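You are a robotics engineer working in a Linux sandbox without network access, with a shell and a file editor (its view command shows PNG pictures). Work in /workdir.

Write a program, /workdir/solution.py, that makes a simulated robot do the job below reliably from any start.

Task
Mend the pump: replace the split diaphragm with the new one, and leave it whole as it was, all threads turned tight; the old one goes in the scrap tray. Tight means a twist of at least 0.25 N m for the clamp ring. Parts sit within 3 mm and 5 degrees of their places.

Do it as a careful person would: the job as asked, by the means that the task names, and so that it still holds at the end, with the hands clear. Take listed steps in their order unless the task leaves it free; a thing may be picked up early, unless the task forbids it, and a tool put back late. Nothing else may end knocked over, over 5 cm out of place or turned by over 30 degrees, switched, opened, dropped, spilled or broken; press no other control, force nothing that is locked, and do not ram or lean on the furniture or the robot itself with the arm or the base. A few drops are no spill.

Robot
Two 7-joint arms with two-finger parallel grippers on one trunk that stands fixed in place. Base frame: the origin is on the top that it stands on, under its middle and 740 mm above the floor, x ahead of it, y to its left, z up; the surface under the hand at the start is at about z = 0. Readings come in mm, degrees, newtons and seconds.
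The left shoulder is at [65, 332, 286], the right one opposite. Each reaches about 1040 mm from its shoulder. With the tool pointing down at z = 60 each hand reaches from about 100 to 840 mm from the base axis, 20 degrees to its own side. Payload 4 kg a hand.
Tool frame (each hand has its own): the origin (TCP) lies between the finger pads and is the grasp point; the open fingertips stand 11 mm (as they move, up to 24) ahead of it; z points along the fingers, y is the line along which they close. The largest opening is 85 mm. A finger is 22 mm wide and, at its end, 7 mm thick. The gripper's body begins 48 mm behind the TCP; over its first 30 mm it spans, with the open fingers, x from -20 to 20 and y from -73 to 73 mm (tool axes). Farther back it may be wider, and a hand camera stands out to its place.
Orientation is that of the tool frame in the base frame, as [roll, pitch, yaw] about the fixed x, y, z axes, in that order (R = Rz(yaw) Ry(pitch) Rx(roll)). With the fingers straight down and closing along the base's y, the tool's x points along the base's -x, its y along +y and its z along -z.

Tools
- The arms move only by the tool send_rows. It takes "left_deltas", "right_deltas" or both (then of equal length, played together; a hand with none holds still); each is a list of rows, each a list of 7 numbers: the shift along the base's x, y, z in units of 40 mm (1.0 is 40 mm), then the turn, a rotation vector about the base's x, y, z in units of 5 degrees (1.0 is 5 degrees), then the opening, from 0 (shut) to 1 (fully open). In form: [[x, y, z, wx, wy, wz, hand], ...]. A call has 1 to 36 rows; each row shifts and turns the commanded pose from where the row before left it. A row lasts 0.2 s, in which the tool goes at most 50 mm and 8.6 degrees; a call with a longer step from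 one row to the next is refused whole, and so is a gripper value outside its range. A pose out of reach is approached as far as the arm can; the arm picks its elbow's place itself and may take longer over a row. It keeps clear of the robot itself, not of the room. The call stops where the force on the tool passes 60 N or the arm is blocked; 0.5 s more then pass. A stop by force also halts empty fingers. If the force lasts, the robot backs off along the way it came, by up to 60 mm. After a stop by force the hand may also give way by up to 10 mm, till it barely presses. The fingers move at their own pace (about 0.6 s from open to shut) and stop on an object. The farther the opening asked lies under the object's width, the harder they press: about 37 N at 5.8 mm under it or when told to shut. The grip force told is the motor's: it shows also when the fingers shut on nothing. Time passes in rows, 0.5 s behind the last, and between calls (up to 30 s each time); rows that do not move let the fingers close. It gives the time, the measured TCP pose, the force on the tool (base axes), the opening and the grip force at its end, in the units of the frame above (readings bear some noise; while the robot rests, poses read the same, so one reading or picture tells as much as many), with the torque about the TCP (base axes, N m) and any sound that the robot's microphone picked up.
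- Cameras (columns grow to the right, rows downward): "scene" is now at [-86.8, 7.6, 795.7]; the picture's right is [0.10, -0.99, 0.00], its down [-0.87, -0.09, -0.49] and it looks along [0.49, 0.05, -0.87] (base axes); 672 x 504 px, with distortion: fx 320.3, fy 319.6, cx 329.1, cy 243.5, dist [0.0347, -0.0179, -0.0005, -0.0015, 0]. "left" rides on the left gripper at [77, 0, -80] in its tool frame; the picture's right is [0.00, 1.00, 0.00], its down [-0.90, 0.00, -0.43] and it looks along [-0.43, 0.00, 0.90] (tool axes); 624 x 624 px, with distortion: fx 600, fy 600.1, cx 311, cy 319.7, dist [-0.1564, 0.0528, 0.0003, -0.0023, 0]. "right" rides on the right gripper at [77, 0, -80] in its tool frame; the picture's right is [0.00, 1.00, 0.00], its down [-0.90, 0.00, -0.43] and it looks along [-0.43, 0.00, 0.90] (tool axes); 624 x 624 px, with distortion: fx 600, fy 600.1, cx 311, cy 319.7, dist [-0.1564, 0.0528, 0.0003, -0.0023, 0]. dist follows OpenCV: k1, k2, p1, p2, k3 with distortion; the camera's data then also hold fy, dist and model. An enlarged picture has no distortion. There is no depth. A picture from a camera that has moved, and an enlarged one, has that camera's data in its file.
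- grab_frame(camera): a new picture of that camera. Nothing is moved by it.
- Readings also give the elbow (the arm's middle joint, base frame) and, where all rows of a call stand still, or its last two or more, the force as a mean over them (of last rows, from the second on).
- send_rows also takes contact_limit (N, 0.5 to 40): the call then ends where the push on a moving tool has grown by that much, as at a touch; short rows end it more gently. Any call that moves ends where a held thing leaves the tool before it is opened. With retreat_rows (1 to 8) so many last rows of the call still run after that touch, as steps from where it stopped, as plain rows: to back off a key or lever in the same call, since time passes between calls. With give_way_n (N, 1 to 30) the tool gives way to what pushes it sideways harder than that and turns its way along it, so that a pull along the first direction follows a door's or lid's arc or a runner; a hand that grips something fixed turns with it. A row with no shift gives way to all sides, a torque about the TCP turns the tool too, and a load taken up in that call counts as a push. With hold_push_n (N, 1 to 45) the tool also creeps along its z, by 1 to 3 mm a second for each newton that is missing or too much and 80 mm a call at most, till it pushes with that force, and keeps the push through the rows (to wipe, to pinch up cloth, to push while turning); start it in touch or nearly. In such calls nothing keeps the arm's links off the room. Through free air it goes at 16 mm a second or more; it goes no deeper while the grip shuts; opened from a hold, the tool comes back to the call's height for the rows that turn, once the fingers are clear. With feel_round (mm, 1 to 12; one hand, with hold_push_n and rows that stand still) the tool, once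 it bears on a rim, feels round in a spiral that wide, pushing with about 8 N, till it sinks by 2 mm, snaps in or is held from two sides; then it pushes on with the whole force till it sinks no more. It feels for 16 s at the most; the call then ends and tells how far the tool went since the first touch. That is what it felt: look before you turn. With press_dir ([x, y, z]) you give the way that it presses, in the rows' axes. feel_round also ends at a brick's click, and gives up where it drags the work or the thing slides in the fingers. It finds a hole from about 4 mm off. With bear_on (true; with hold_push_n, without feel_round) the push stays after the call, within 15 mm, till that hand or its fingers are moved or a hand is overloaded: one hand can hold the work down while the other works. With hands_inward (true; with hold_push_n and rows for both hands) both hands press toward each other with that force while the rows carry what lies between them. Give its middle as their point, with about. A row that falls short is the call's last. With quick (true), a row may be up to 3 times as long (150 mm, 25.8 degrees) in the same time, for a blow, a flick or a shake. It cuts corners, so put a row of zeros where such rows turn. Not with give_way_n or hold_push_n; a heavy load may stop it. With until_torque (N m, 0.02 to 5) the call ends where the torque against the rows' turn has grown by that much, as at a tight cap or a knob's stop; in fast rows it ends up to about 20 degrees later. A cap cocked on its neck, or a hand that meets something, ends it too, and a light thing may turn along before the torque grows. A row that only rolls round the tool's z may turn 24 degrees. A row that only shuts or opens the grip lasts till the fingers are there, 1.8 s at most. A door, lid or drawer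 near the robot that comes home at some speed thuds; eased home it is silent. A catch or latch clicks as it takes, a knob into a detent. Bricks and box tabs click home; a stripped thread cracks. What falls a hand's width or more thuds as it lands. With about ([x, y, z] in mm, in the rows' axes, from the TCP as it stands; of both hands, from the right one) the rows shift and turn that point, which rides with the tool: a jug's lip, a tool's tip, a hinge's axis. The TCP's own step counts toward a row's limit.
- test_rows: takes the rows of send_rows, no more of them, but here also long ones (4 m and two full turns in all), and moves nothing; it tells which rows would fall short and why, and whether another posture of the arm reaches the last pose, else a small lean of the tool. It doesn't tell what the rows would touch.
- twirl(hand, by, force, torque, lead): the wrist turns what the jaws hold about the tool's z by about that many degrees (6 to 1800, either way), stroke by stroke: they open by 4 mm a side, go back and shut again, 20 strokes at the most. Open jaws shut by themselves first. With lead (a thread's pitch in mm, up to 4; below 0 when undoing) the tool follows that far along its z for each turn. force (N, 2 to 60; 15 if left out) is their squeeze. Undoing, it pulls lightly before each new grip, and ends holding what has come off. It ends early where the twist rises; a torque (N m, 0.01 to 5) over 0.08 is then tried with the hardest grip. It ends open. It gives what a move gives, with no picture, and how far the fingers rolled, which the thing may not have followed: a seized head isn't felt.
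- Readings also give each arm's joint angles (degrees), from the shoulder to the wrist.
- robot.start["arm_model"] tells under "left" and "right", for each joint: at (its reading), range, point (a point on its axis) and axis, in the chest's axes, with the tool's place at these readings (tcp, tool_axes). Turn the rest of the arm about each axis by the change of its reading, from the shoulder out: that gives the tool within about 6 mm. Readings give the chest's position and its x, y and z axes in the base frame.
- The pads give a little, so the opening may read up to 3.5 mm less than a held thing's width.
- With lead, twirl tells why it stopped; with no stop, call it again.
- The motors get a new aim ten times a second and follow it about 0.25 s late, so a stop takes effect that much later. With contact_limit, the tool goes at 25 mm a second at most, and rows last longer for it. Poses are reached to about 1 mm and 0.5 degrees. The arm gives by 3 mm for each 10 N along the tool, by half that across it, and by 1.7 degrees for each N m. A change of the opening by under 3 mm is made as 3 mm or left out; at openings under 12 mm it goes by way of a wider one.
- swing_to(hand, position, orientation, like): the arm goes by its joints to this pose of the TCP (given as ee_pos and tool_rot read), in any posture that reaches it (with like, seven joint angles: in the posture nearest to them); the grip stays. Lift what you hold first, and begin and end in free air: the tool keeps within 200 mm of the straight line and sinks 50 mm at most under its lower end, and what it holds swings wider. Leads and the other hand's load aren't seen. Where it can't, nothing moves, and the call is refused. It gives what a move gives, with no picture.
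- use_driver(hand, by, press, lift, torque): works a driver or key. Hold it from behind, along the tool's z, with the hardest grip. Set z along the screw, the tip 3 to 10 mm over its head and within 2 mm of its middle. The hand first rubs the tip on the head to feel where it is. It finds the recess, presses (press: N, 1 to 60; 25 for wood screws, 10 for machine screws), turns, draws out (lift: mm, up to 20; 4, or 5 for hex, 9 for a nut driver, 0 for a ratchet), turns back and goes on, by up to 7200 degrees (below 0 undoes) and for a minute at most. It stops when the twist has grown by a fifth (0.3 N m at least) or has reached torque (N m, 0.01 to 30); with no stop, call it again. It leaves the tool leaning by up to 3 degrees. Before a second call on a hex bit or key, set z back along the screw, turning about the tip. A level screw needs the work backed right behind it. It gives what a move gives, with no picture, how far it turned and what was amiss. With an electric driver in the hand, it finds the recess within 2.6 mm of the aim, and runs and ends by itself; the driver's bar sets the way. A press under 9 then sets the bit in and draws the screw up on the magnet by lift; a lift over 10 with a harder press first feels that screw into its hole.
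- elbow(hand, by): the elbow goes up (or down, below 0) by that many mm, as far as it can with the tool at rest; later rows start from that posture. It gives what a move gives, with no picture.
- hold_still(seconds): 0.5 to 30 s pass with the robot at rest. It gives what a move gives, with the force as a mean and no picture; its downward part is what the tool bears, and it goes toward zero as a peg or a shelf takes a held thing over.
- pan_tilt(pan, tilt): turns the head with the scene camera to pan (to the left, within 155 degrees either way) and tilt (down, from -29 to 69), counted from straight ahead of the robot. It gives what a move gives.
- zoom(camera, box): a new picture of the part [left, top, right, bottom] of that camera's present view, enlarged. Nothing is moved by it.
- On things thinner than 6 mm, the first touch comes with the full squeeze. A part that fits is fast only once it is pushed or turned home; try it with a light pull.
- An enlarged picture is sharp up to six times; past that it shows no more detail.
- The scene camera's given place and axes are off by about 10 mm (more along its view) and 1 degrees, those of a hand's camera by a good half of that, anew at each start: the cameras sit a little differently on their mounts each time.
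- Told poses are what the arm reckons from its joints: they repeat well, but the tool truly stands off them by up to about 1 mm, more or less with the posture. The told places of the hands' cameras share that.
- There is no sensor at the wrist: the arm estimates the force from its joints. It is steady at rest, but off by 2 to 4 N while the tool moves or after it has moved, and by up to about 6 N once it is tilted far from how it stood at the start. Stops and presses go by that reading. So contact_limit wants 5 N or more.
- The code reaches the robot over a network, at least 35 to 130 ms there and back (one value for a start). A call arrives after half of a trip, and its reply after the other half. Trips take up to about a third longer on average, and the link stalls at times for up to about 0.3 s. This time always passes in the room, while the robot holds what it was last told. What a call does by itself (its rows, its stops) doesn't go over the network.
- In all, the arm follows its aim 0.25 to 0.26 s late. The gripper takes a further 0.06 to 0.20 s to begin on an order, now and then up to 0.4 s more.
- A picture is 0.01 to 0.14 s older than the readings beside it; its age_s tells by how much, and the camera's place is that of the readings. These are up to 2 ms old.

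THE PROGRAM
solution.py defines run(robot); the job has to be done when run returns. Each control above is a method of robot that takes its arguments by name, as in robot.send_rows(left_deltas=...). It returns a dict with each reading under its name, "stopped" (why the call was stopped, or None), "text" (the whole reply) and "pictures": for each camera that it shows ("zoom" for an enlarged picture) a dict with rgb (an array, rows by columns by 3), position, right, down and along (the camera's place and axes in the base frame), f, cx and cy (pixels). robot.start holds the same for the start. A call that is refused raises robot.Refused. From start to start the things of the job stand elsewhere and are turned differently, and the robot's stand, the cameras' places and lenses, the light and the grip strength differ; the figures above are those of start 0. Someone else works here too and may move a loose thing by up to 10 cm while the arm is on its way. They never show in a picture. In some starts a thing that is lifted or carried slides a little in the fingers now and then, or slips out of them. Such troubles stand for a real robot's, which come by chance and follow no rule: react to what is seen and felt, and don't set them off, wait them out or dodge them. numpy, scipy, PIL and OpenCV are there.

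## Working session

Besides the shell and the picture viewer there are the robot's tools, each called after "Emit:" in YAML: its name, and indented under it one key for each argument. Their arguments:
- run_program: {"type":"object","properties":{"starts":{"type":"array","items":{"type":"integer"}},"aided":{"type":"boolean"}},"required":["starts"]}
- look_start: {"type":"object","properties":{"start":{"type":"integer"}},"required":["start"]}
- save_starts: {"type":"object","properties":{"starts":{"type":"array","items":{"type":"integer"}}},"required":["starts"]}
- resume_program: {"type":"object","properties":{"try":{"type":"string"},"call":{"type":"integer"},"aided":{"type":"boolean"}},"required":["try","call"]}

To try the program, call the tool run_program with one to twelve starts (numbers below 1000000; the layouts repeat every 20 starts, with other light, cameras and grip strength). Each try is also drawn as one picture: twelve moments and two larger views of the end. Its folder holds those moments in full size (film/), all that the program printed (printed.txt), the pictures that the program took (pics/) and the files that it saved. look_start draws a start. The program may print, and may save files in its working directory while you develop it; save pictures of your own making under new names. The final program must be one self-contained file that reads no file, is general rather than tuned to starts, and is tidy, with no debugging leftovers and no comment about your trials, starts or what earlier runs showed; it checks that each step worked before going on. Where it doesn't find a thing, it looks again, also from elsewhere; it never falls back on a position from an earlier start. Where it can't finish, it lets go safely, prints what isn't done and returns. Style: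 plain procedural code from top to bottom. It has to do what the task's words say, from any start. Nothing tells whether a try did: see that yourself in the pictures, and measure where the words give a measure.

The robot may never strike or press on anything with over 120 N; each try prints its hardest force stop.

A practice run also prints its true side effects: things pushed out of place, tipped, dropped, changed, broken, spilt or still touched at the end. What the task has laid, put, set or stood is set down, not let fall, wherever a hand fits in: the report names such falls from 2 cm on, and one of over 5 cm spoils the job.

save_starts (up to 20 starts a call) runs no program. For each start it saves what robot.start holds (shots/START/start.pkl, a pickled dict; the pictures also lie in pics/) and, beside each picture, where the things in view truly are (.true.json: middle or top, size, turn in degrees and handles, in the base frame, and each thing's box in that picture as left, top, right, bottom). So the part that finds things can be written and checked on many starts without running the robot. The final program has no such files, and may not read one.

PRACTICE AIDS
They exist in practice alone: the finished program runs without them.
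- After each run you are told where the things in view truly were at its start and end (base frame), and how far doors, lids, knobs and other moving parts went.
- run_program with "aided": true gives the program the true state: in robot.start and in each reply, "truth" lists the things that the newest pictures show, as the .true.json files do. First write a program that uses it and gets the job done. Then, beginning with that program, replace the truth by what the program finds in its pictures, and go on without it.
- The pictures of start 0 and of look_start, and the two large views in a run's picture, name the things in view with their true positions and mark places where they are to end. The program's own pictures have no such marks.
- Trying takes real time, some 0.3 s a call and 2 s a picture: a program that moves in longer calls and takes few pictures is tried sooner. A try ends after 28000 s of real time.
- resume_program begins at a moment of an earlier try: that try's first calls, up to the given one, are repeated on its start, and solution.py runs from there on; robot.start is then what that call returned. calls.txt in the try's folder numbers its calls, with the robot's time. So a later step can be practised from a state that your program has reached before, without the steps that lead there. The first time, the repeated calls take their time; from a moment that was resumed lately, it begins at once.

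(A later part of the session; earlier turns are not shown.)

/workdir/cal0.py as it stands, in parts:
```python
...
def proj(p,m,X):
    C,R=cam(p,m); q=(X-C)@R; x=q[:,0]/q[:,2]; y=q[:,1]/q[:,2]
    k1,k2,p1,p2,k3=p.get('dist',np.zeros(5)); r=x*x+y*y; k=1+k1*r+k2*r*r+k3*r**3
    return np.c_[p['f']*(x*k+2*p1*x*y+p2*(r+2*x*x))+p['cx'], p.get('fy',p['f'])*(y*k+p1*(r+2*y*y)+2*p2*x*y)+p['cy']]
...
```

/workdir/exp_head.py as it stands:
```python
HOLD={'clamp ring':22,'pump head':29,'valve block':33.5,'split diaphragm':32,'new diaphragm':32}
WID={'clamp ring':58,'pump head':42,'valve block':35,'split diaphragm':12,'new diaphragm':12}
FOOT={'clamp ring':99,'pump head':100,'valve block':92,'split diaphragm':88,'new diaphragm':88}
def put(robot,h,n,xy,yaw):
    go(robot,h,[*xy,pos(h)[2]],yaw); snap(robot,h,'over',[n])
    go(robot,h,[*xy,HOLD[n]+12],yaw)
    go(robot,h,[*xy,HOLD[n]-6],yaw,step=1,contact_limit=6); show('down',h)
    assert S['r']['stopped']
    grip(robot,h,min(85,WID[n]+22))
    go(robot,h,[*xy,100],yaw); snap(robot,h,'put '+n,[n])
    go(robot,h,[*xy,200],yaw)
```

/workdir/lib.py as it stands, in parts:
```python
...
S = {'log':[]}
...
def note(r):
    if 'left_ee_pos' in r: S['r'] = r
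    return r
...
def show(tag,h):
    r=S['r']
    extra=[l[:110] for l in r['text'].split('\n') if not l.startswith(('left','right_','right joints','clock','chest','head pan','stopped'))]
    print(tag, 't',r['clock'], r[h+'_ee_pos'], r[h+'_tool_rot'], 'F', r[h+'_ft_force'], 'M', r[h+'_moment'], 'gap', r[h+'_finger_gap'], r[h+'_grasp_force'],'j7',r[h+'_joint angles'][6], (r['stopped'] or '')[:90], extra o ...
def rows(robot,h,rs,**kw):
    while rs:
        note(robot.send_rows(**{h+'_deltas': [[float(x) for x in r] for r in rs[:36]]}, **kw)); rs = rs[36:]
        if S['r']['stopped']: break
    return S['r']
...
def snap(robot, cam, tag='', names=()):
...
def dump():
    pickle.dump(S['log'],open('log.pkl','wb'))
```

View /workdir/v/b.png

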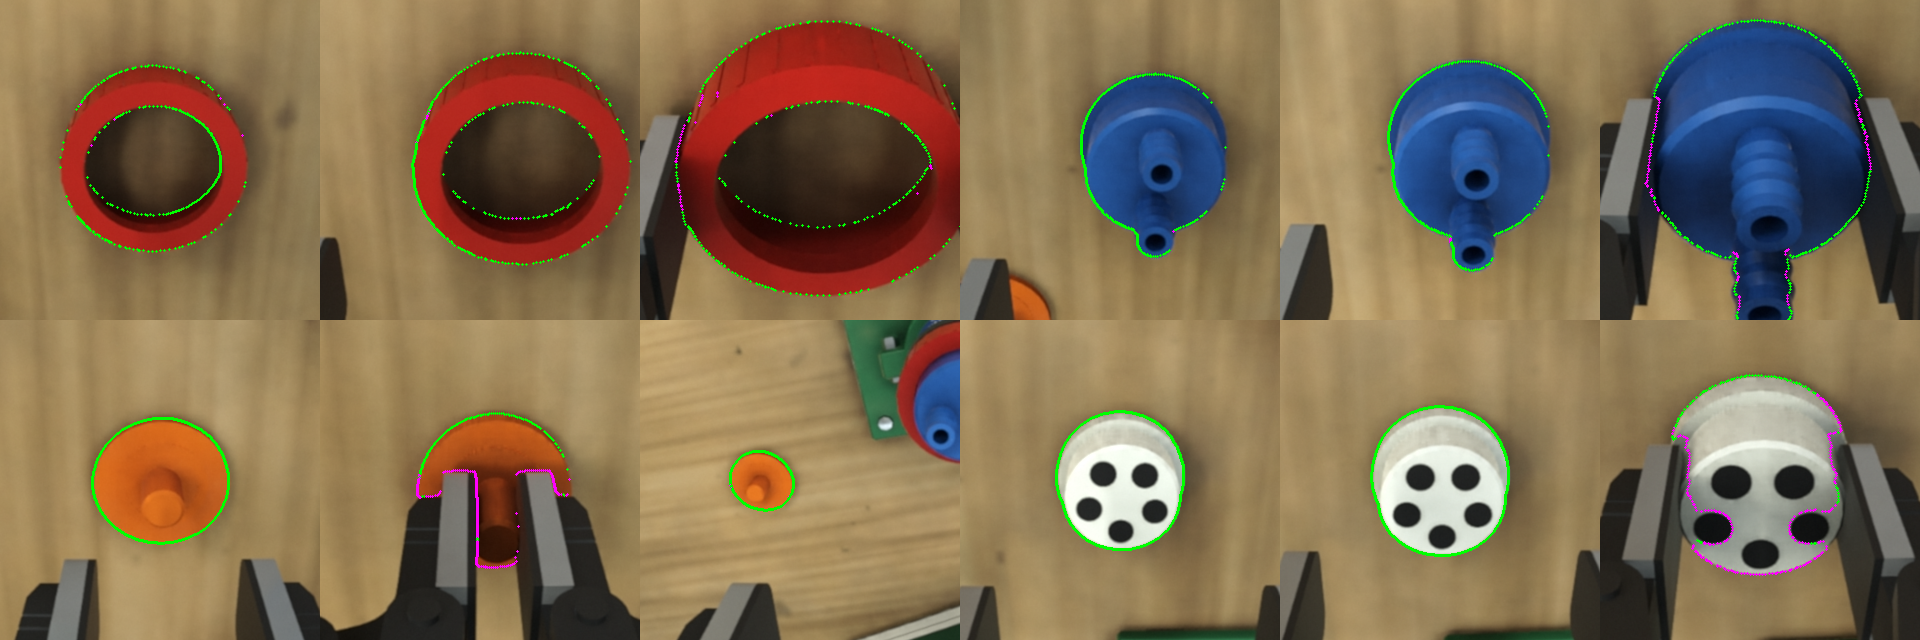

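```bash
cd /workdir; cat > exp.py <<'EOF'
def run(robot):
  try:
    note(robot.hold_still(seconds=0.5))
    h='right'; S['g'+h]=g=50/85
    N=['clamp ring','pump head']
    show('s',h); snap(robot,h,'t',N)
    for k in range(24):
        rows(robot,h,[[0,0,0,0,0,-3/5,g]]); show('  step',h)
        if k%4==3: snap(robot,h,'t',N)
  finally: dump()
EOF
cat lib.py exp_head.py exp.py > solution.py
```

```text
(no output)
```

Emit:
resume_program:
  try: "009_start11"
  call: 274
  aided: true

```text
start 11: the program ran to its end; ended at 412 s after 32 calls; force stops 0; side effects: pump ring is still touched; picture: runs/010_start11/film.png
truly, at the start (base frame, mm): new diaphragm middle [286.0, -243.0, 10.0], turned 57.0 degrees; pump head middle [220.0, -100.0, 123.0], turned -90.0 degrees; clamp ring middle [220.0, -100.0, 101.0], turned -90.0 degrees; scrap tray inside top [250.0, 170.0, 4.0], turned -90.0 degrees; pump leaflet middle [471.0, 3.0, 133.0], turned -77.0 degrees; scrap tray middle [250.0, 170.0, 13.0], turned -90.0 degrees
truly, at the end (base frame, mm): pump head middle [219.0, -100.0, 123.0], turned -102.0 degrees; clamp ring middle [220.0, -100.0, 101.0], turned -157.0 degrees; split diaphragm middle [250.0, 171.0, 14.0], turned -90.0 degrees; scrap tray inside top [250.0, 170.0, 4.0], turned -90.0 degrees; pump leaflet middle [471.0, 3.0, 133.0], turned -77.0 degrees; scrap tray middle [250.0, 170.0, 13.0], turned -90.0 degrees
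] yaw -147.0 tilt 0
  step t 398.3 [220.0, -100.4, 123.2] [179.7, 0.2, 87.8] F [1.5, -4.9, -5.2] M [0.0, 0.23, 0.26] gap 57.0 31.8 j7 -10.0  
  step t 399.2 [220.0, -100.3, 123.3] [179.8, -0.1, 84.9] F [2.8, -3.3, -5.2] M [-0.12, 0.47, 0.46] gap 57.0 31.7 j7 -11.8  
  step t 400.0 [220.0, -100.1, 123.4] [-180.0, -0.1, 82.5] F [-0.9, -1.3, -2.9] M [-0.04, 0.35, 0.44] gap 57.0 31.4 j7 -13.4  
  step t 400.9 [220.1, -99.5, 123.3] [-179.9, -0.1, 79.2] F [0.0, -1.6, -2.4] M [-0.2, 0.65, 0.74] gap 57.3 32.0 j7 -15.4  
      T t pump head [219.0, -100.0, 123.0] yaw -102.0 tilt 0
      T t clamp ring [220.0, -100.0, 101.0] yaw -155.0 tilt 0
  step t 401.8 [220.2, -99.3, 123.5] [-179.9, -0.1, 76.9] F [-0.4, -1.1, -2.1] M [-0.26, 0.6, 0.88] gap 57.3 31.9 j7 -17.1  
  step t 402.6 [220.3, -98.9, 124.0] [-179.9, -0.2, 73.4] F [-0.8, -0.9, -1.3] M [-0.05, 0.23, 0.74] gap 57.6 33.0 j7 -19.6  
  step t 403.4 [220.2, -99.3, 124.4] [-180.0, -0.3, 70.4] F [1.1, 0.6, -1.5] M [-0.1, 0.24, 0.66] gap 57.9 33.0 j7 -21.8  
  step t 404.2 [220.1, -100.0, 124.4] [180.0, -0.2, 67.4] F [-1.8, 0.0, -1.1] M [-0.04, 0.15, 0.53] gap 57.9 32.9 j7 -24.0  
      T t pump head [219.0, -100.0, 123.0] yaw -102.0 tilt 0
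      T t clamp ring [220.0, -100.0, 101.0] yaw -157.0 tilt 0
  step t 405.4 [220.0, -100.3, 124.5] [-179.9, -0.1, 64.1] F [-1.9, 0.0, -0.7] M [0.01, 0.2, 0.23] gap 57.9 32.6 j7 -26.1  
  step t 406.1 [219.9, -100.4, 124.8] [-179.9, -0.1, 60.5] F [-1.5, 0.6, -0.4] M [-0.13, 0.36, 0.23] gap 57.6 32.5 j7 -28.7  
  step t 406.9 [219.9, -100.1, 125.2] [-180.0, -0.1, 57.8] F [-1.3, -0.3, -0.6] M [-0.19, 0.38, 0.26] gap 57.3 31.7 j7 -30.9  
  step t 407.8 [220.6, -99.4, 125.1] [-179.9, -0.1, 55.3] F [-1.9, 0.6, -0.8] M [-0.26, 0.15, 0.7] gap 57.3 32.3 j7 -32.6  
      T t pump head [219.0, -100.0, 123.0] yaw -102.0 tilt 0
      T t clamp ring [220.0, -100.0, 101.0] yaw -157.0 tilt 0
  step t 409.4 [220.3, -99.9, 125.0] [-179.9, -0.1, 52.3] F [-1.4, 0.7, 3.2] M [-0.2, 0.53, 0.41] gap 57.6 32.8 j7 -34.8  
  step t 410.2 [220.3, -99.9, 124.6] [-179.9, -0.3, 49.3] F [-1.6, 2.8, 2.0] M [-0.25, 0.16, 0.55] gap 57.6 32.7 j7 -37.2  
  step t 411.0 [220.5, -99.7, 124.3] [-179.9, 0.0, 46.1] F [-2.3, 2.0, 2.7] M [-0.28, 0.39, 0.6] gap 57.9 32.8 j7 -39.5  
  step t 411.8 [220.7, -99.4, 124.1] [179.9, -0.2, 42.9] F [0.8, 2.0, 0.2] M [-0.21, 0.3, 0.46] gap 57.9 32.1 j7 -42.4  
      T t pump head [219.0, -100.0, 123.0] yaw -102.0 tilt 0
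      T t clamp ring [220.0, -100.0, 101.0] yaw -157.0 tilt 0
```

```bash
cd /workdir; R=$(ls -d runs/* | tail -1); echo $R; grep -v "pump head" $R/printed.txt | sed 's/\[22[^]]*\] \[/[/; s/F \[[^]]*\]//' | cut -c1-130
```

```text
runs/010_start11
s t 390.7 [179.7, -0.3, 114.1]  M [-0.1, 0.41, -0.08] gap 57.3 32.2 j7 10.1  
      T t clamp ring [220.0, -100.0, 101.0] yaw -123.0 tilt 0
  step t 391.6 [179.7, -0.2, 111.1]  M [0.04, 0.27, -0.01] gap 57.3 32.0 j7 7.8  
  step t 392.4 [179.7, -0.2, 108.0]  M [0.14, 0.01, 0.02] gap 57.3 32.5 j7 5.6  
  step t 393.2 [179.7, -0.2, 105.4]  M [0.12, 0.19, 0.0] gap 57.3 31.6 j7 3.7  
  step t 394.0 [179.7, -0.1, 102.2]  M [-0.2, -0.01, 0.01] gap 57.3 31.5 j7 0.4  
      T t clamp ring [220.0, -100.0, 101.0] yaw -135.0 tilt 0
  step t 394.9 [179.7, -0.1, 99.1]  M [-0.06, 0.26, 0.07] gap 57.3 31.8 j7 -1.8  
  step t 395.7 [179.7, -0.1, 96.3]  M [-0.07, 0.25, -0.05] gap 57.3 31.9 j7 -3.8  
  step t 396.5 [179.7, 0.0, 93.3]  M [-0.13, 0.22, -0.16] gap 57.3 31.7 j7 -6.0  
  step t 397.3 [179.7, 0.1, 90.3]  M [-0.03, 0.14, 0.23] gap 57.3 32.3 j7 -8.2  
      T t clamp ring [220.0, -100.0, 101.0] yaw -147.0 tilt 0
  step t 398.3 [179.7, 0.2, 87.8]  M [0.0, 0.23, 0.26] gap 57.0 31.8 j7 -10.0  
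  step t 399.2 [179.8, -0.1, 84.9]  M [-0.12, 0.47, 0.46] gap 57.0 31.7 j7 -11.8  
  step t 400.0 [-180.0, -0.1, 82.5]  M [-0.04, 0.35, 0.44] gap 57.0 31.4 j7 -13.4  
  step t 400.9 [-179.9, -0.1, 79.2]  M [-0.2, 0.65, 0.74] gap 57.3 32.0 j7 -15.4  
      T t clamp ring [220.0, -100.0, 101.0] yaw -155.0 tilt 0
  step t 401.8 [-179.9, -0.1, 76.9]  M [-0.26, 0.6, 0.88] gap 57.3 31.9 j7 -17.1  
  step t 402.6 [-179.9, -0.2, 73.4]  M [-0.05, 0.23, 0.74] gap 57.6 33.0 j7 -19.6  
  step t 403.4 [-180.0, -0.3, 70.4]  M [-0.1, 0.24, 0.66] gap 57.9 33.0 j7 -21.8  
  step t 404.2 [180.0, -0.2, 67.4]  M [-0.04, 0.15, 0.53] gap 57.9 32.9 j7 -24.0  
      T t clamp ring [220.0, -100.0, 101.0] yaw -157.0 tilt 0
  step t 405.4 [-179.9, -0.1, 64.1]  M [0.01, 0.2, 0.23] gap 57.9 32.6 j7 -26.1  
  step t 406.1 [219.9, -100.4, 124.8] [-179.9, -0.1, 60.5]  M [-0.13, 0.36, 0.23] gap 57.6 32.5 j7 -28.7  
  step t 406.9 [219.9, -100.1, 125.2] [-180.0, -0.1, 57.8]  M [-0.19, 0.38, 0.26] gap 57.3 31.7 j7 -30.9  
  step t 407.8 [-179.9, -0.1, 55.3]  M [-0.26, 0.15, 0.7] gap 57.3 32.3 j7 -32.6  
      T t clamp ring [220.0, -100.0, 101.0] yaw -157.0 tilt 0
  step t 409.4 [-179.9, -0.1, 52.3]  M [-0.2, 0.53, 0.41] gap 57.6 32.8 j7 -34.8  
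  step t 410.2 [-179.9, -0.3, 49.3]  M [-0.25, 0.16, 0.55] gap 57.6 32.7 j7 -37.2  
  step t 411.0 [-179.9, 0.0, 46.1]  M [-0.28, 0.39, 0.6] gap 57.9 32.8 j7 -39.5  
  step t 411.8 [179.9, -0.2, 42.9]  M [-0.21, 0.3, 0.46] gap 57.9 32.1 j7 -42.4  
      T t clamp ring [220.0, -100.0, 101.0] yaw -157.0 tilt 0
```

```bash
cd /workdir; df -h . | tail -1; cat > leaf0.py <<'EOF'
import pickle,cv2,numpy as np,json,cal0
ims=[]
for i,c in [(11,'right'),(3,'left'),(12,'right'),(8,'left')]:
    s=pickle.load(open(f'shots/{i}/start.pkl','rb')); p=s['pictures'][c]
    o=[o for o in json.load(open(f'shots/{i}/pics/000_scene.true.json'))['things'] if o['name']=='pump leaflet'][0]
    a=np.radians(o['yaw']); t=np.array([np.cos(a),np.sin(a),0]); n=np.array([-t[1],t[0],0]); e=np.array(o['centre'])*[1,1,0]-n*96.5
    # rectify onto a face leaning back by 30 degrees
    up=n*np.sin(np.radians(30))+np.array([0,0,np.cos(np.radians(30))])
    T,U=np.meshgrid(np.arange(-240,240,1.),np.arange(340,-30,-1.))
    X=e+T[...,None]*t+U[...,None]*up
    uv=cal0.proj(p,np.load('v/m11.npy') if i==11 else np.zeros(6),X.reshape(-1,3)).reshape(*T.shape,2).astype(np.float32)
    im=cv2.remap(p['rgb'][:,:,::-1].copy(),uv[...,0],uv[...,1],cv2.INTER_LINEAR)
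    for x in (30,240,450): cv2.line(im,(x,0),(x,369),(255,0,255),1)
    for y in (340,240,140,40): cv2.line(im,(0,y),(479,y),(255,0,255),1)
    ims.append(im)
cv2.imwrite('v/b.png',np.hstack(ims)); print('ok')
EOF
python3 leaf0.py
```

```text
/dev/vda        252G  1.7G   80G   3% /
ok
```

View /workdir/v/b.png

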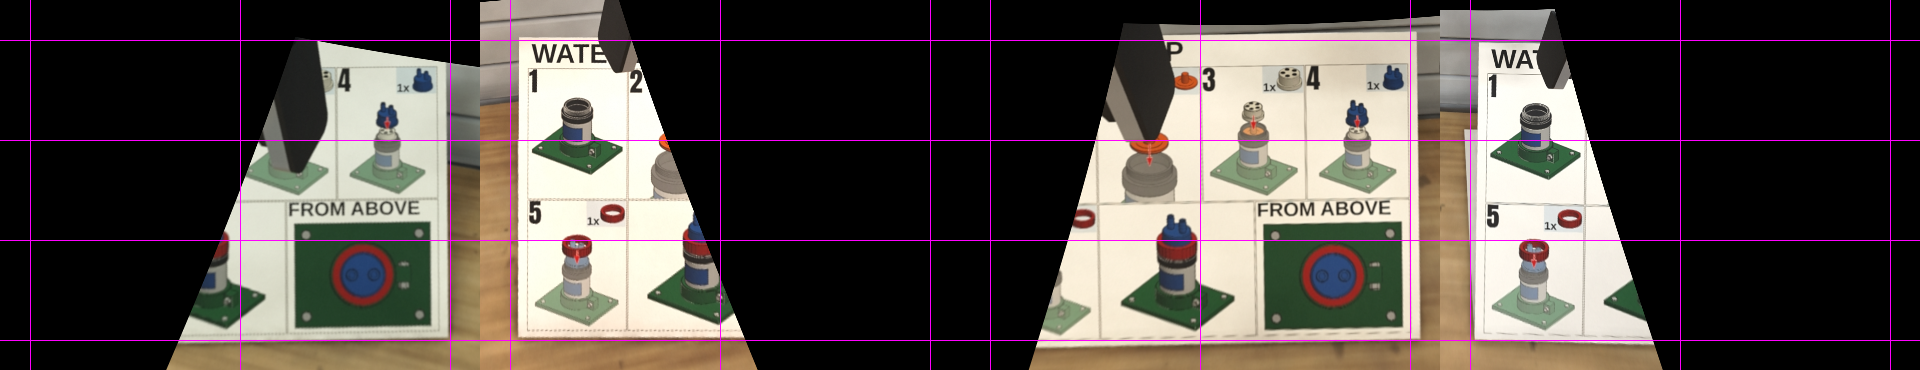

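```bash
cd /workdir && ls && wc -l *.py && cat lib.py && cat exp_head.py
```

```text
cal0.py
col0.py
dims.py
exp.py
exp_head.py
leaf0.py
lib.py
logmont.py
mont.py
pics
runs
shots
solution.py
start0
v
   43 cal0.py
    9 col0.py
   63 dims.py
   10 exp.py
   11 exp_head.py
   16 leaf0.py
   52 lib.py
    8 logmont.py
    9 mont.py
   73 solution.py
  294 total
import numpy as np, cv2, time, pickle
from scipy.spatial.transform import Rotation as Rot
S = {'log':[]}
SH={'left':np.array([65,332,286.]),'right':np.array([65,-332,286.])}
def note(r):
    if 'left_ee_pos' in r: S['r'] = r
    return r
def pos(h): return np.array(S['r'][h+'_ee_pos'], float)
def rot(h): return Rot.from_euler('xyz', S['r'][h+'_tool_rot'], degrees=True)
def down(yaw, tilt=0):
    return Rot.from_euler('z', yaw, degrees=True)*Rot.from_euler('xyz',[180,0,180],degrees=True)*Rot.from_euler('y', tilt, degrees=True)
def yaw_of(h):
    x=-rot(h).as_matrix()[:,0]; return np.degrees(np.arctan2(x[1],x[0]))
def wrap(a): return (a+180)%360-180
def az(h,p): return np.degrees(np.arctan2(p[1]-SH[h][1],p[0]-SH[h][0]))
def show(tag,h):
    r=S['r']
    extra=[l[:110] for l in r['text'].split('\n') if not l.startswith(('left','right_','right joints','clock','chest','head pan','stopped'))]
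    print(tag, 't',r['clock'], r[h+'_ee_pos'], r[h+'_tool_rot'], 'F', r[h+'_ft_force'], 'M', r[h+'_moment'], 'gap', r[h+'_finger_gap'], r[h+'_grasp_force'],'j7',r[h+'_joint angles'][6], (r['stopped'] or '')[:90], extra or '')
def rows(robot,h,rs,**kw):
    while rs:
        note(robot.send_rows(**{h+'_deltas': [[float(x) for x in r] for r in rs[:36]]}, **kw)); rs = rs[36:]
        if S['r']['stopped']: break
    return S['r']
def go(robot, h, p=None, yaw=None, grip=None, step=40, astep=8, still=0, **kw):
    p0 = pos(h); y0=yaw_of(h)
    p = p0 if p is None else np.array(p, float)
    yaw = y0 if yaw is None else yaw
    if grip is not None: S['g'+h]=grip/85
    g = S.get('g'+h, 1.0)
    s=1 if h=='right' else -1
    j=S['r'][h+'_joint angles'][6]
    dy=min([wrap(yaw-y0)+k*360 for k in(-1,0,1)],key=lambda d:abs(j+s*(d-wrap(az(h,p)-az(h,p0))))+0.05*abs(d))
    d = p-p0; w = np.degrees((down(y0)*rot(h).inv()).as_rotvec())
    n = int(max(1, np.ceil(np.linalg.norm(d)/step), np.ceil(abs(dy)/astep)))
    first=np.degrees((Rot.from_euler('z',dy/n,degrees=True)*Rot.from_rotvec(np.radians(w))).as_rotvec())
    rs = [list(d/n/40)+list(first/5)+[g]]+[list(d/n/40)+[0,0,dy/n/5]+[g] for _ in range(n-1)]+[[0]*6+[g]]*still
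    return rows(robot,h,rs,**kw)
def grip(robot,h,mm):
    S['g'+h]=mm/85
    return rows(robot,h,[[0]*6+[mm/85]]*2)
def snap(robot, cam, tag='', names=()):
    r = robot.grab_frame(camera=cam)
    S['log'].append(dict(tag=tag,cam=cam,pic=r['pictures'][cam],truth=r.get('truth'),r={k:v for k,v in S['r'].items() if k!='pictures'}))
    t=r.get('truth') or []
    t=t if isinstance(t,list) else t['things']
    for o in t:
        S[o['name']]=o
        if o['name'] in names: print('      T',tag, o['name'],o['centre'],'yaw',o['yaw'],'tilt',o['tilt'])
    return r
def dump():
    pickle.dump(S['log'],open('log.pkl','wb'))
HOLD={'clamp ring':22,'pump head':29,'valve block':33.5,'split diaphragm':32,'new diaphragm':32}
WID={'clamp ring':58,'pump head':42,'valve block':35,'split diaphragm':12,'new diaphragm':12}
FOOT={'clamp ring':99,'pump head':100,'valve block':92,'split diaphragm':88,'new diaphragm':88}
def put(robot,h,n,xy,yaw):
    go(robot,h,[*xy,pos(h)[2]],yaw); snap(robot,h,'over',[n])
    go(robot,h,[*xy,HOLD[n]+12],yaw)
    go(robot,h,[*xy,HOLD[n]-6],yaw,step=1,contact_limit=6); show('down',h)
    assert S['r']['stopped']
    grip(robot,h,min(85,WID[n]+22))
    go(robot,h,[*xy,100],yaw); snap(robot,h,'put '+n,[n])
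    go(robot,h,[*xy,200],yaw)
```

```bash
cd /workdir && cat cal0.py col0.py dims.py mont.py logmont.py
```

```text
import pickle,cv2,numpy as np
from scipy.optimize import least_squares
from scipy.spatial.transform import Rotation as Rot
from scipy import ndimage as ni
L=pickle.load(open('v/log007.pkl','rb'))
def cam(p,m):
    R=np.array([p['right'],p['down'],p['along']]).T
    u,_,vt=np.linalg.svd(R); R=u@vt
    return p['position']+R@m[:3], R@Rot.from_rotvec(np.radians(m[3:])).as_matrix()
def proj(p,m,X):
    C,R=cam(p,m); q=(X-C)@R; x=q[:,0]/q[:,2]; y=q[:,1]/q[:,2]
    k1,k2,p1,p2,k3=p.get('dist',np.zeros(5)); r=x*x+y*y; k=1+k1*r+k2*r*r+k3*r**3
    return np.c_[p['f']*(x*k+2*p1*x*y+p2*(r+2*x*x))+p['cx'], p.get('fy',p['f'])*(y*k+p1*(r+2*y*y)+2*p2*x*y)+p['cy']]
def holes(mask):
    h=ni.binary_fill_holes(mask)&~mask
    n,lab,st,c=cv2.connectedComponentsWithStats(h.astype(np.uint8))
    return c[1:][(st[1:,4]>25)&(st[1:,4]<900)]
def model(g):
    x,y,a,bx,by,bz,hx,hz,ha,hox,hoy=g
    R=Rot.from_euler('z',a,degrees=True)
    B=R.apply([[bx,by,bz],[bx,-by,bz],[-bx,by,bz],[-bx,-by,bz]])
    H=Rot.from_euler('z',ha,degrees=True).apply([[hx,0,hz],[-hx,0,hz]])+[hox,hoy,0]
    return np.vstack([B,H])+[x,y,0]
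if __name__=='__main__':
  g0=np.array([220,-100,-90,55,40,8,11,146,-90,0,0.])
  obs=[]
  for e in L[:8]:
    p=e['pic']; im=cv2.GaussianBlur(p['rgb'].astype(np.float32),(0,0),0.7); r,g,b=im.transpose(2,0,1)
    green=(g>1.25*r)&(g>1.1*b); blue=(b>1.4*r)&(b>g*1.15)&(b>55)
    pts=[holes(green),holes(blue)]
    uv=proj(p,np.zeros(6),model(g0))
    for i in range(6):
        c=pts[i>=4]
        if len(c)==0: continue
        d=np.linalg.norm(c-uv[i],axis=1)
        if d.min()<28: obs.append((p,i,c[d.argmin()]))
  print(len(obs))
  def res(v):
    X=model(v[6:]); return np.r_[np.concatenate([proj(p,v[:6],X[i:i+1])[0]-c for p,i,c in obs]),(v[13]-146)*10]
  s=least_squares(res,np.r_[np.zeros(6),g0],loss='soft_l1',f_scale=0.5)
  np.set_printoptions(precision=2,suppress=True,linewidth=150)
  print(s.x); print(s.fun[:-1].reshape(-1,2).T); print([i for p,i,c in obs])
  np.save('v/m11.npy',s.x[:6])
import pickle,cv2,numpy as np,json
def norm(rgb):
    im=cv2.GaussianBlur(rgb.astype(np.float32),(0,0),0.8)+4
    L=np.log(im); u=L[...,0]-L[...,1]; v=L[...,1]-L[...,2]
    w=(u>0.03)&(u<0.5)&(v>0.27)&(v<0.85)&(im[...,1]>35)
    m=[np.median(u[w]),np.median(v[w]),np.median(L[...,1][w])]
    return u-m[0],v-m[1],L[...,1]-m[2],m,w.mean()
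if __name__=='__main__':
  import matplotlib; 
import pickle,cv2,numpy as np
from scipy.optimize import least_squares
from scipy.spatial.transform import Rotation as Rot
from scipy import ndimage as ni
from col0 import norm
import cal0
np.set_printoptions(precision=2,suppress=True,linewidth=170)
L7=pickle.load(open('v/log007.pkl','rb')); L8=pickle.load(open('v/log008.pkl','rb'))
m=np.load('v/m11.npy')
A=np.linspace(0,2*np.pi,48,endpoint=False); D=np.c_[np.cos(A),np.sin(A)]
def circ(r,z,x=0): return np.c_[D*r+[x,0],np.full(len(D),z)]
def view(e):
    p=e['pic']; C,R=cal0.cam(p,m); u,v,l,_,_=norm(p['rgb'])
    return dict(C=C,R=R,u=u,v=v,l=l,p=p,K=np.array([[p['f'],0,p['cx']],[0,p['fy'],p['cy']],[0,0,1]]))
def rays(V,px): return cv2.undistortPoints(px.reshape(-1,1,2).astype(float),V['K'],V['p']['dist']).reshape(-1,2)
def hull(V,X,xy):
    q=(X-V['C'])@V['R']; s=((q[:,:2]/q[:,2:])@D.T).max(0); return (xy@D.T-s).max(1)
def gap(V,sh,p,R,xy):
    d=np.min([hull(V,X@R.T+p,xy) for X in sh[0]],0)
    if sh[1]: d=np.maximum(d,-np.max([hull(V,X@R.T+p,xy) for X in sh[1]],0))
    return d*V['s']
def mask(V,n):
    u,v,l=V['u'],V['v'],V['l']
    return {'clamp ring':(u>0.5)&(v<0.15),'pump head':(u<-0.35)&(v<-0.6),'new diaphragm':(u>0.28)&(v>0.22),'valve block':(v<-0.12)&(abs(u+0.12)<0.2)&(l>-0.1)}[n]
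def contour(V,n,c):
    M=mask(V,n)
    if n!='clamp ring': M=ni.binary_fill_holes(M)
    M=ni.binary_opening(M,iterations=2)
    lab,k=ni.label(M); uv=cal0.proj(V['p'],m,c[None])[0]
    yy,xx=np.nonzero(M); near=np.hypot(xx-uv[0],yy-uv[1])<90; M=lab==np.bincount(lab[yy,xx][near]).argmax()
    y,x=np.nonzero(M[:,1:]!=M[:,:-1]); y2,x2=np.nonzero(M[1:]!=M[:-1])
    P=np.r_[np.c_[x+0.5,y],np.c_[x2,y2+0.5]]
    return P[::max(1,len(P)//300)]
SH={'clamp ring':(lambda g:([np.r_[circ(g[0],0),circ(g[0],g[1]),circ(g[2],18)]],[circ(g[3],18),circ(g[3],g[4]),circ(g[5],0)]),[29,17,28.5,22,14,25]),
'pump head':(lambda g:([np.r_[circ(g[0],0),circ(g[0],g[1])],np.r_[circ(g[2],0),circ(g[2],g[3]),circ(g[4],g[5])],np.r_[circ(g[6],20,10.5),circ(g[6],43,10.5),circ(g[7],46,10.5)],np.r_[circ(g[6],20,-10.5),circ(g[6],43,-10.5),circ(g[7],46,-10.5)]],[]),[24.5,4,21.1,26,19.5,28,5,4.3]),
'new diaphragm':(lambda g:([np.r_[circ(g[0],0),circ(g[0],g[1])],np.r_[circ(g[2],0),circ(g[2],20)]],[]),[20.5,4,6]),
'valve block':(lambda g:([np.r_[circ(g[0],0),circ(g[0],g[1])],np.r_[circ(g[2],0),circ(g[2],23)]],[]),[20.5,8,17.5])}
SETS={'clamp ring':[L7[15],L8[24],L8[25],L7[14],L8[26]],'pump head':[L7[20],L8[16],L8[17],L7[19],L7[16]],'new diaphragm':[L8[0],L8[1],L7[0],L7[2],L7[7],L7[6]],'valve block':[L7[25],L8[8],L8[9],L7[24]]}
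ims=[]
for n,es in SETS.items():
    data=[]
    for e in es:
        V=view(e); o=[o for o in e['truth'] if o['name']==n][0]; c=np.array(o['centre']); p=c-[0,0,o['size'][2]/2]
        V['s']=np.linalg.norm(c-V['C']); P=contour(V,n,c); data.append((V,p,o['yaw'],rays(V,P),P))
    f,g0=SH[n]; k=len(g0)
    def res(v):
        sh=f(v[:k]); out=[(v[:k]-g0)*0.3]
        for i,(V,p,y,xy,P) in enumerate(data):
            w=v[k+4*i:k+4*i+4]; out+=[gap(V,sh,p+w[:3],Rot.from_euler('z',y+w[3],degrees=True).as_matrix(),xy),[w[2]*1.0,w[3]*0.1]]
        return np.concatenate(out)
    s=least_squares(res,np.r_[g0,np.zeros(4*len(data))],loss='soft_l1',f_scale=0.5); s=least_squares(res,s.x,loss='cauchy',f_scale=0.25)
    print(n,s.x[:k],'med',np.median(abs(s.fun))); print(s.x[k:].reshape(-1,4).T)
    for i,(V,p,y,xy,P) in list(enumerate(data))[:3]:
        w=s.x[k+4*i:k+4*i+4]; d=gap(V,f(s.x[:k]),p+w[:3],Rot.from_euler('z',y+w[3],degrees=True).as_matrix(),xy)
        im=V['p']['rgb'][:,:,::-1].copy()
        for q,dd in zip(P,d): cv2.circle(im,(int(q[0]),int(q[1])),1,(0,255,0) if abs(dd)<0.4 else (255,0,255),-1)
        c=np.clip(P.mean(0).astype(int),160,464); ims.append(im[c[1]-160:c[1]+160,c[0]-160:c[0]+160])
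cv2.imwrite('v/b.png',np.vstack([np.hstack(ims[k:k+6]) for k in (0,6)]))
for e in [L7[25],L8[8],L8[9],L7[21]]:
    V=view(e); o=[o for o in e['truth'] if o['name']=='valve block'][0]
    M=mask(V,'valve block'); h=ni.binary_fill_holes(M)&(V['l']<-0.6); n,lab,st,c=cv2.connectedComponentsWithStats(h.astype(np.uint8)); c=c[1:][st[1:,4]>100]
    r=np.c_[rays(V,c),np.ones(len(c))]@V['R'].T; X=V['C']+r*((o['foot_top_z'][1]-V['C'][2])/r[:,2:]); d=X-X.mean(0)
    print(X.mean(0),o['centre'],np.linalg.norm(d,axis=1),np.degrees(np.arctan2(d[:,1],d[:,0]))-o['yaw'], np.sqrt(st[1:,4][st[1:,4]>100]/np.pi)*np.linalg.norm(X[0]-V['C'])/600)
import sys,cv2,numpy as np,os
out=sys.argv[1]; cols=int(sys.argv[2]); size=int(sys.argv[3]); fs=sys.argv[4:]
ims=[]
for f in fs:
    im=cv2.imread(f); s=size/max(im.shape[:2]); im=cv2.resize(im,None,fx=s,fy=s,interpolation=cv2.INTER_AREA if s<1 else cv2.INTER_CUBIC)
    c=np.zeros((size,size,3),np.uint8); c[:im.shape[0],:im.shape[1]]=im[:size,:size]
    cv2.putText(c,os.path.basename(f)[:-4],(4,16),0,0.5,(0,255,255),1); ims.append(c)
while len(ims)%cols: ims.append(np.zeros_like(ims[0]))
cv2.imwrite(out,np.vstack([np.hstack(ims[i:i+cols]) for i in range(0,len(ims),cols)]))
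import sys,pickle,cv2,numpy as np
L=pickle.load(open(sys.argv[1],'rb')); cols=int(sys.argv[2]); size=int(sys.argv[3]); idx=[int(a) for a in sys.argv[4:]]
if not idx: print([(i,e['tag']) for i,e in enumerate(L)]); sys.exit()
ims=[]
for i in idx:
    im=cv2.resize(L[i]['pic']['rgb'][:,:,::-1],(size,size),interpolation=cv2.INTER_AREA).copy(); cv2.putText(im,f"{i} {L[i]['tag']}",(4,16),0,0.5,(0,255,255),1); ims.append(im)
while len(ims)%cols: ims.append(np.zeros_like(ims[0]))
cv2.imwrite('v/a.png',np.vstack([np.hstack(ims[i:i+cols]) for i in range(0,len(ims),cols)]))
```

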